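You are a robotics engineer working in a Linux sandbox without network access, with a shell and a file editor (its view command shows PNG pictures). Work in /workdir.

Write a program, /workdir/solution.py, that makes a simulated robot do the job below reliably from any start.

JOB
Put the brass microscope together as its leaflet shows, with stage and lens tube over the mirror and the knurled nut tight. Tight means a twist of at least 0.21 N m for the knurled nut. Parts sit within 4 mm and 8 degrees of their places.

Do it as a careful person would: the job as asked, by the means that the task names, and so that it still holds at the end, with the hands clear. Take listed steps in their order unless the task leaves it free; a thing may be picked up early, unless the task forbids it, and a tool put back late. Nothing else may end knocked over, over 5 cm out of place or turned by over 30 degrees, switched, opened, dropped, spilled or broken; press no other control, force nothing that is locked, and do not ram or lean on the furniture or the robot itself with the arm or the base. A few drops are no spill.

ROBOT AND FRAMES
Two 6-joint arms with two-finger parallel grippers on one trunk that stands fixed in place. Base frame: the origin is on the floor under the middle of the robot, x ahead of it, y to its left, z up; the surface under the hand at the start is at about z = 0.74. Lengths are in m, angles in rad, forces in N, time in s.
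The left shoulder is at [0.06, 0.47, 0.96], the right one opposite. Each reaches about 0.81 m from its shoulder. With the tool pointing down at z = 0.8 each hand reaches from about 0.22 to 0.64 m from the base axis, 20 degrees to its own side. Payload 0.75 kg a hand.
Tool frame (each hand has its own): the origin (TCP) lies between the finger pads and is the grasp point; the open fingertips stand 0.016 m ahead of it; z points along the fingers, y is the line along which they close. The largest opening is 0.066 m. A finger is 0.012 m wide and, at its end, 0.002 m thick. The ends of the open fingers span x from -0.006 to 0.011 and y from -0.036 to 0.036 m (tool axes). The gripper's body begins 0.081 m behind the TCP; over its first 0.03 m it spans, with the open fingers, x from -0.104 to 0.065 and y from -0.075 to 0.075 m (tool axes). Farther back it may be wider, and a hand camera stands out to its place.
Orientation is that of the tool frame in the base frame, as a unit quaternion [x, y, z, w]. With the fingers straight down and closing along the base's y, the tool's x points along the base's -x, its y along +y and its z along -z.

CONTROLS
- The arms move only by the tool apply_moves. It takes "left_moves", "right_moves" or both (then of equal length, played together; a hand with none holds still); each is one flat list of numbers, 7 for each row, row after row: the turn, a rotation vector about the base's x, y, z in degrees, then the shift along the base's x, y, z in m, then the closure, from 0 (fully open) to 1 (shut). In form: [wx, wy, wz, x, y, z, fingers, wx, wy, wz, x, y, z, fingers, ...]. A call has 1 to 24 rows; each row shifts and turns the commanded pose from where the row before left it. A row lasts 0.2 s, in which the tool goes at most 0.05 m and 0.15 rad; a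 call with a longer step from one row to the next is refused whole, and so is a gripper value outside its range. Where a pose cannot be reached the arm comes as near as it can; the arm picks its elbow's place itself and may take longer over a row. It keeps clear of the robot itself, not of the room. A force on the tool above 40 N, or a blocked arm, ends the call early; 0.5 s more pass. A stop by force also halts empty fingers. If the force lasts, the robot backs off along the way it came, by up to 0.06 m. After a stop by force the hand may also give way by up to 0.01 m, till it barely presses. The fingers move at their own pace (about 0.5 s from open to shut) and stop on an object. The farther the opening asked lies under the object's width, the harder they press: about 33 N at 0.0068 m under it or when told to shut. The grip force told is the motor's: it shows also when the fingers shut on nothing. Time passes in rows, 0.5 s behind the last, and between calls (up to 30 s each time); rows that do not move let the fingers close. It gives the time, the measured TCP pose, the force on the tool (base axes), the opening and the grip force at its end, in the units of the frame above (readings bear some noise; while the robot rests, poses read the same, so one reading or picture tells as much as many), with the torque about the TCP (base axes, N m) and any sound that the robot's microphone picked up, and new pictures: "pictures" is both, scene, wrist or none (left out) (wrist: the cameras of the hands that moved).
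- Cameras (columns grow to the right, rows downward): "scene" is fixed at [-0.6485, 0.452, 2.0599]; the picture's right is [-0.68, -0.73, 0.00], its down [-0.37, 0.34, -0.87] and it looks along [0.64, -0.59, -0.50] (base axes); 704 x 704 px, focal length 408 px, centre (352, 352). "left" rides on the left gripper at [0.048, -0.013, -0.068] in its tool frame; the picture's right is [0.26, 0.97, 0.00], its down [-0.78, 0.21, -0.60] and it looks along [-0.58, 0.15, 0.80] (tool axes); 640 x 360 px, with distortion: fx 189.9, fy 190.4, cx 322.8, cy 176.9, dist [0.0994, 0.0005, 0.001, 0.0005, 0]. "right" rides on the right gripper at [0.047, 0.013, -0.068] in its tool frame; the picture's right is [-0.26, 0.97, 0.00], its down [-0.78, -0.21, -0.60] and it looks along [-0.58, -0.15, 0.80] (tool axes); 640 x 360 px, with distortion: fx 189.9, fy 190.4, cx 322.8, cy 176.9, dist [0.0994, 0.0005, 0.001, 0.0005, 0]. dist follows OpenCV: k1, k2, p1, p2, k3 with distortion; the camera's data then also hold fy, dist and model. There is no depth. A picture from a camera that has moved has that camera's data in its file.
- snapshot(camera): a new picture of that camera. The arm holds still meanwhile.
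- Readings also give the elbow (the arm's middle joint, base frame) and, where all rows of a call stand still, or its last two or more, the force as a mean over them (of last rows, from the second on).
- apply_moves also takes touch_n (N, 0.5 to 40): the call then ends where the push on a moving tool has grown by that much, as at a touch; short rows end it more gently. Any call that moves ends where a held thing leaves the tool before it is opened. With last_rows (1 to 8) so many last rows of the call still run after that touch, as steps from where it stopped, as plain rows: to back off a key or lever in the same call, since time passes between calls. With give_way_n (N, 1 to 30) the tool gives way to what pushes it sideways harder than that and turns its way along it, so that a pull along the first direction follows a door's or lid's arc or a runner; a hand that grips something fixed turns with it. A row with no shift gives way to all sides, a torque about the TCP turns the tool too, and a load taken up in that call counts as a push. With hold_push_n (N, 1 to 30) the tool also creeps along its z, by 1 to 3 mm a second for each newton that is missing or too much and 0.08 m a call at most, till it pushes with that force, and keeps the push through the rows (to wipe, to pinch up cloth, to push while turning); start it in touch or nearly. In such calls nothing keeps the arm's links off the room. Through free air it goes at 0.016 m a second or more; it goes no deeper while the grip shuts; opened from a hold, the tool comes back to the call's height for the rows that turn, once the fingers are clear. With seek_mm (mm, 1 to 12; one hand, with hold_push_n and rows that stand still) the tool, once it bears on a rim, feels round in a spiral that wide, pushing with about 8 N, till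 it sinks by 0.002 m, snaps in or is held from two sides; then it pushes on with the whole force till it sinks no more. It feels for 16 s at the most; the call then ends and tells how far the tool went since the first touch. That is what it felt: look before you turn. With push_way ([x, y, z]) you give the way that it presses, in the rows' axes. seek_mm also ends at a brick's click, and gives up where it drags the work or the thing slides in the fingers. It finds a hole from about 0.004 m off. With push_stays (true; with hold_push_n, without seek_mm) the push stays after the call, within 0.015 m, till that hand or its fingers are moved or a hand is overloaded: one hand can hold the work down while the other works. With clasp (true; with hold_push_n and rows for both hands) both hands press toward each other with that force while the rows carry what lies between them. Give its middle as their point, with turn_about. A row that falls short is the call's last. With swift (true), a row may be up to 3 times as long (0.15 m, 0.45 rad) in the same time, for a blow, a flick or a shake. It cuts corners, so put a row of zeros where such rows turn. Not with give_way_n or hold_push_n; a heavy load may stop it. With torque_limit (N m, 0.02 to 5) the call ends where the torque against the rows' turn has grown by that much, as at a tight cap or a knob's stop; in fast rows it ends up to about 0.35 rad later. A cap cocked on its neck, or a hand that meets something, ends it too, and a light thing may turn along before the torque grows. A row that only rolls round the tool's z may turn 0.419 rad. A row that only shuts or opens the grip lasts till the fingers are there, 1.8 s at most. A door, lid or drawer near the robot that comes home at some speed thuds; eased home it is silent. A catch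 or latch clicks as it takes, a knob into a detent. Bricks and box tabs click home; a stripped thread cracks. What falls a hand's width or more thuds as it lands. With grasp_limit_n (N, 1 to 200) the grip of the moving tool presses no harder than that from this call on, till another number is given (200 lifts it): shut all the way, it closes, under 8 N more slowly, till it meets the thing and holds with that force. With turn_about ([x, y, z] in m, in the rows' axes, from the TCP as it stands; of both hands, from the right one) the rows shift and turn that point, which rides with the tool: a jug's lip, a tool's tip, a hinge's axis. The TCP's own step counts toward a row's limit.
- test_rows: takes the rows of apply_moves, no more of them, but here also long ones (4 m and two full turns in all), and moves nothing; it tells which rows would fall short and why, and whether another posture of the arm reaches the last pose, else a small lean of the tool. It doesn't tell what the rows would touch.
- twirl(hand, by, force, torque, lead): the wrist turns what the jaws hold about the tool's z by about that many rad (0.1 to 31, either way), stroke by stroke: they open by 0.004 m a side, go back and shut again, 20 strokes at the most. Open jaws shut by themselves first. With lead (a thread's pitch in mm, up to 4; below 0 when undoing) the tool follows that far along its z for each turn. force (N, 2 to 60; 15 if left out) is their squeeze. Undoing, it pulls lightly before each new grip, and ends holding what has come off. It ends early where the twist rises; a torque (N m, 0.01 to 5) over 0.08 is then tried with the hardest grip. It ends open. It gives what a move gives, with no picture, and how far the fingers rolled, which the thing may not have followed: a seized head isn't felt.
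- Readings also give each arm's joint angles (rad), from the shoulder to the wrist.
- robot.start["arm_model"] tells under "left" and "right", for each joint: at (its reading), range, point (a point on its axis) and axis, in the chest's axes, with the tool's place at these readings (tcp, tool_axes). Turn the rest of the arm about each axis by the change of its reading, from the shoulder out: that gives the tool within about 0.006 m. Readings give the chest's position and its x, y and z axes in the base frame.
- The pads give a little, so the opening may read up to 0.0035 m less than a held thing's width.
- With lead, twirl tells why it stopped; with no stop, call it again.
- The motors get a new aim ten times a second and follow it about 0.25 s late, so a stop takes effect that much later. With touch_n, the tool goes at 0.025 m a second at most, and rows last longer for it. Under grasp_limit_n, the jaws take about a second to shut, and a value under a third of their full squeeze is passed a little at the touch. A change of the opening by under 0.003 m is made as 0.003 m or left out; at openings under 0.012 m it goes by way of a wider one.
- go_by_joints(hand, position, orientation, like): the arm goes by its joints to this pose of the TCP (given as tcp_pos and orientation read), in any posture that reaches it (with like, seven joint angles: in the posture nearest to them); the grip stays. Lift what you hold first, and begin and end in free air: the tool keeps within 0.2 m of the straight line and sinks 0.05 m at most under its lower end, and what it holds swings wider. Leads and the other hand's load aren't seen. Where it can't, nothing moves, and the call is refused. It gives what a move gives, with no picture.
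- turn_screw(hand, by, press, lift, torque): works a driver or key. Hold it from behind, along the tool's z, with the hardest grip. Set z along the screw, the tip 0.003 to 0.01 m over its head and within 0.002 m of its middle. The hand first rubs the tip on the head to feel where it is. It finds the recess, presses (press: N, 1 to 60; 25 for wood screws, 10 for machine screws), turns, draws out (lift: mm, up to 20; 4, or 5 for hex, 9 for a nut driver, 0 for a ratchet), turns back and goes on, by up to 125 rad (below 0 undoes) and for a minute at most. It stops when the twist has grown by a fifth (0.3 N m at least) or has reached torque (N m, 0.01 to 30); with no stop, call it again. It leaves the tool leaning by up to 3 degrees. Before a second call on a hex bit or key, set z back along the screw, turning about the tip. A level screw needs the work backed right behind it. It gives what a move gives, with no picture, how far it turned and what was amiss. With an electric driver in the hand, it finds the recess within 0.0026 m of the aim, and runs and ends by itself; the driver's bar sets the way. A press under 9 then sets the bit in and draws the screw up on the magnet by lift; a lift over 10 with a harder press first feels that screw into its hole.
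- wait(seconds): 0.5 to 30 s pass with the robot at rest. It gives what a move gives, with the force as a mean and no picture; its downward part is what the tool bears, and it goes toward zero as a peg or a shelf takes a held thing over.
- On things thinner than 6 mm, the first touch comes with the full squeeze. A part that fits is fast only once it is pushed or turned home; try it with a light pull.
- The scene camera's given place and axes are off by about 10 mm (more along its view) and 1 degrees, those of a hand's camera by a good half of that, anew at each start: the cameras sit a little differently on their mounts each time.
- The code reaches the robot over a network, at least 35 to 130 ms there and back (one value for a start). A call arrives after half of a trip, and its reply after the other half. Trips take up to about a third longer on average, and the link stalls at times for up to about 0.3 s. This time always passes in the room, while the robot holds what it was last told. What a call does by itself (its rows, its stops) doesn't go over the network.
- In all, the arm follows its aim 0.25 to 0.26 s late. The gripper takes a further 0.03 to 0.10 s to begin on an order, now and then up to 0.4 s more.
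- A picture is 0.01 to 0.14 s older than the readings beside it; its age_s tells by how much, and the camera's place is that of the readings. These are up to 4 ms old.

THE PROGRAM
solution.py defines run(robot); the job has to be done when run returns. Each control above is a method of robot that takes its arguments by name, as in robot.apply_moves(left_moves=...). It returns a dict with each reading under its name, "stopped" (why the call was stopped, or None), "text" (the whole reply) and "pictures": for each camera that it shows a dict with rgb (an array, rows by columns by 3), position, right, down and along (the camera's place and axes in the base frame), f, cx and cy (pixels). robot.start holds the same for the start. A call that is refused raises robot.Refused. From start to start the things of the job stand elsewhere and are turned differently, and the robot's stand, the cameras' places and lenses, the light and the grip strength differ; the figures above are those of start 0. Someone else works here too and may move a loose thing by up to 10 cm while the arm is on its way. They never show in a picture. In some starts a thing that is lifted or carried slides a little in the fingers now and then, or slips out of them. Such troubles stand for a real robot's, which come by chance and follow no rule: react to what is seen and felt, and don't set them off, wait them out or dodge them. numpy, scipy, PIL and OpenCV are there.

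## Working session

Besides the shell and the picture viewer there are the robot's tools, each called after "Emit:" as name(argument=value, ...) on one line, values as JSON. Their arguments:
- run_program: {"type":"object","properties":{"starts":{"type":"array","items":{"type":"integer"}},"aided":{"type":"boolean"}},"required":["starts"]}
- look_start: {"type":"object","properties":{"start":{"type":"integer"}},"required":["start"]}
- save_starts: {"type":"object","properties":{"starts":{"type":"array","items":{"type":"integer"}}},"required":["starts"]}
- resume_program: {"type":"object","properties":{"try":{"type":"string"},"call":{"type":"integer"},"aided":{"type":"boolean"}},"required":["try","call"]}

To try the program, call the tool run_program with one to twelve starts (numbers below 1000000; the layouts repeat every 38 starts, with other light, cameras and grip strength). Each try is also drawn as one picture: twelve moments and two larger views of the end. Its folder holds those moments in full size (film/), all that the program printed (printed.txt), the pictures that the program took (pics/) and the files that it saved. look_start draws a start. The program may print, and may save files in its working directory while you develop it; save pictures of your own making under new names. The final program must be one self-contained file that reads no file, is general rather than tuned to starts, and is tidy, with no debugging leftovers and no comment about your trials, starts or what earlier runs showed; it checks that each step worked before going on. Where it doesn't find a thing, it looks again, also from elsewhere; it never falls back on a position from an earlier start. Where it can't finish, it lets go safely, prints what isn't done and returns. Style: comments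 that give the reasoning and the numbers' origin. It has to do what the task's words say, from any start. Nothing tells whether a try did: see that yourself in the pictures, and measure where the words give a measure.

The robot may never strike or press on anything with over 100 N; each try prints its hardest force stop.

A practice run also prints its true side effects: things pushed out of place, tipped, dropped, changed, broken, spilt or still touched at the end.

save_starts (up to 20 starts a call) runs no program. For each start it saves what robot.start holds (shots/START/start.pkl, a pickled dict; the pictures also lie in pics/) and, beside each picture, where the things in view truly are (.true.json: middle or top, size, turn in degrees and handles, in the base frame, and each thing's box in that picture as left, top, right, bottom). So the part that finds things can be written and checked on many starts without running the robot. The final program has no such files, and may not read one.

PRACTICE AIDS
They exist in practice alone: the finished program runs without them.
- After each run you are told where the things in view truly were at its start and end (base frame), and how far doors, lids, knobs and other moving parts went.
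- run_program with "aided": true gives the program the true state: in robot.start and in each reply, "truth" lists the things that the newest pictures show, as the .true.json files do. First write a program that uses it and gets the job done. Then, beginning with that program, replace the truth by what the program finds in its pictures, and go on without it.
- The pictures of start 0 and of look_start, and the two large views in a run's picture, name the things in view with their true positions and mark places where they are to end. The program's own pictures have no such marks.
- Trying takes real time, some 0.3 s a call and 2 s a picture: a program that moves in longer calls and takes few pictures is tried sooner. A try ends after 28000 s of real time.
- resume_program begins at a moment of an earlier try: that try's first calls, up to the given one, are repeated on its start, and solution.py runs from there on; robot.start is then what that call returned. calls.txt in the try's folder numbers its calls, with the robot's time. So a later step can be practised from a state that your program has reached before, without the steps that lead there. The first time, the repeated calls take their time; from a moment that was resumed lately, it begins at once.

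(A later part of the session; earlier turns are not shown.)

View /workdir/dev/last_views_046_low.png

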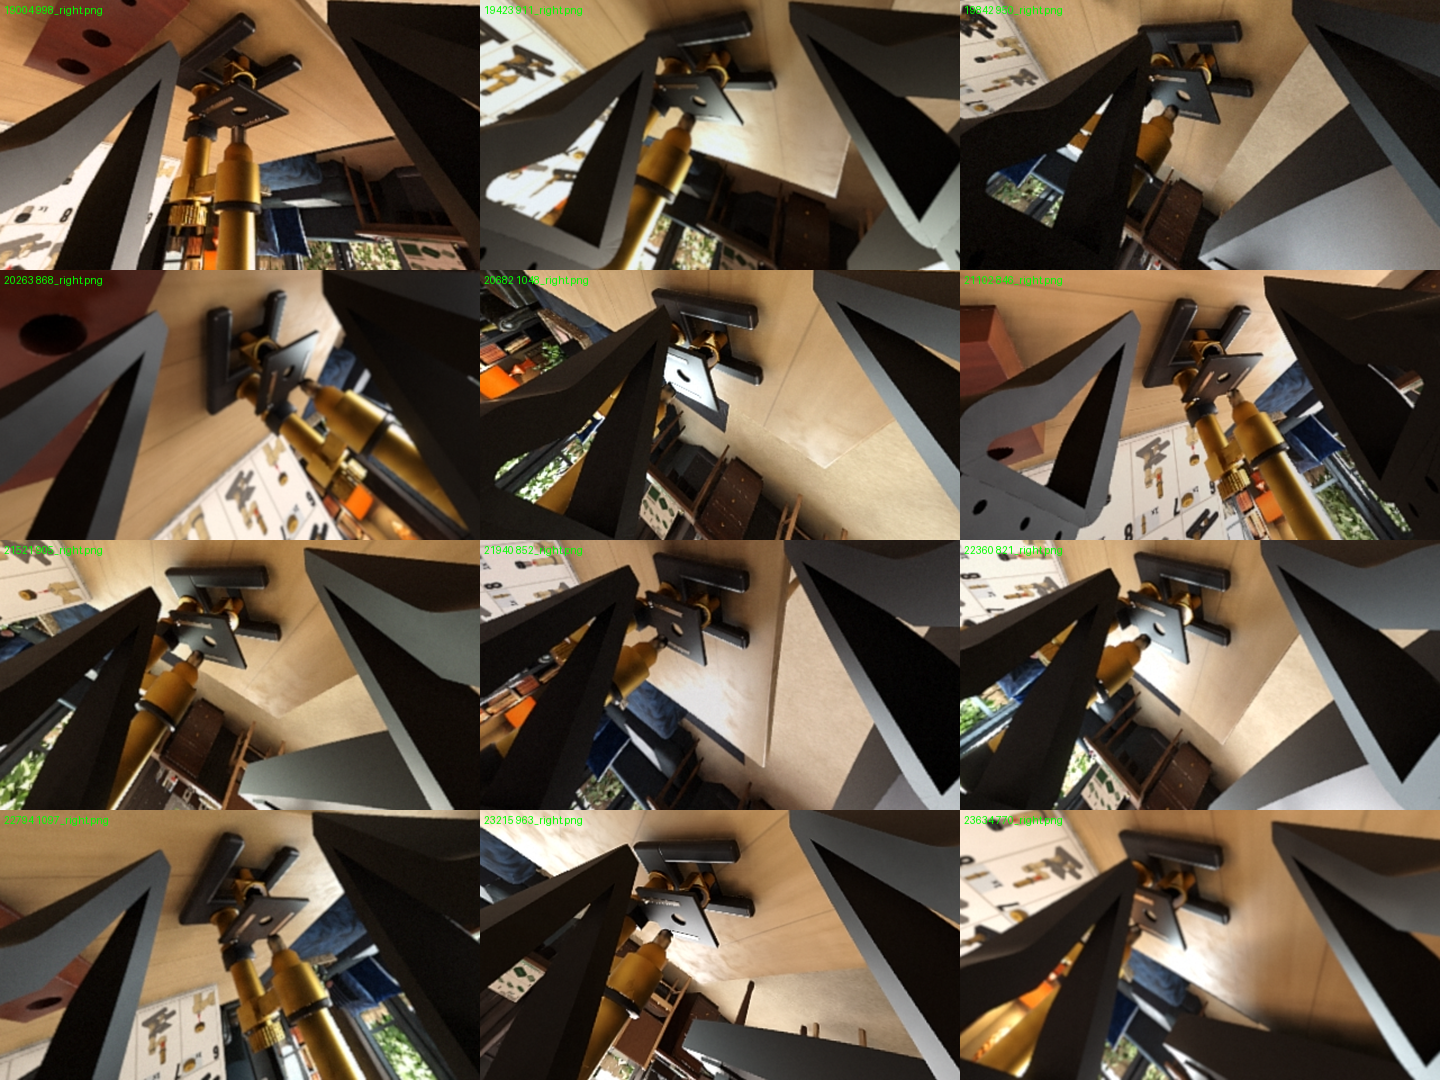

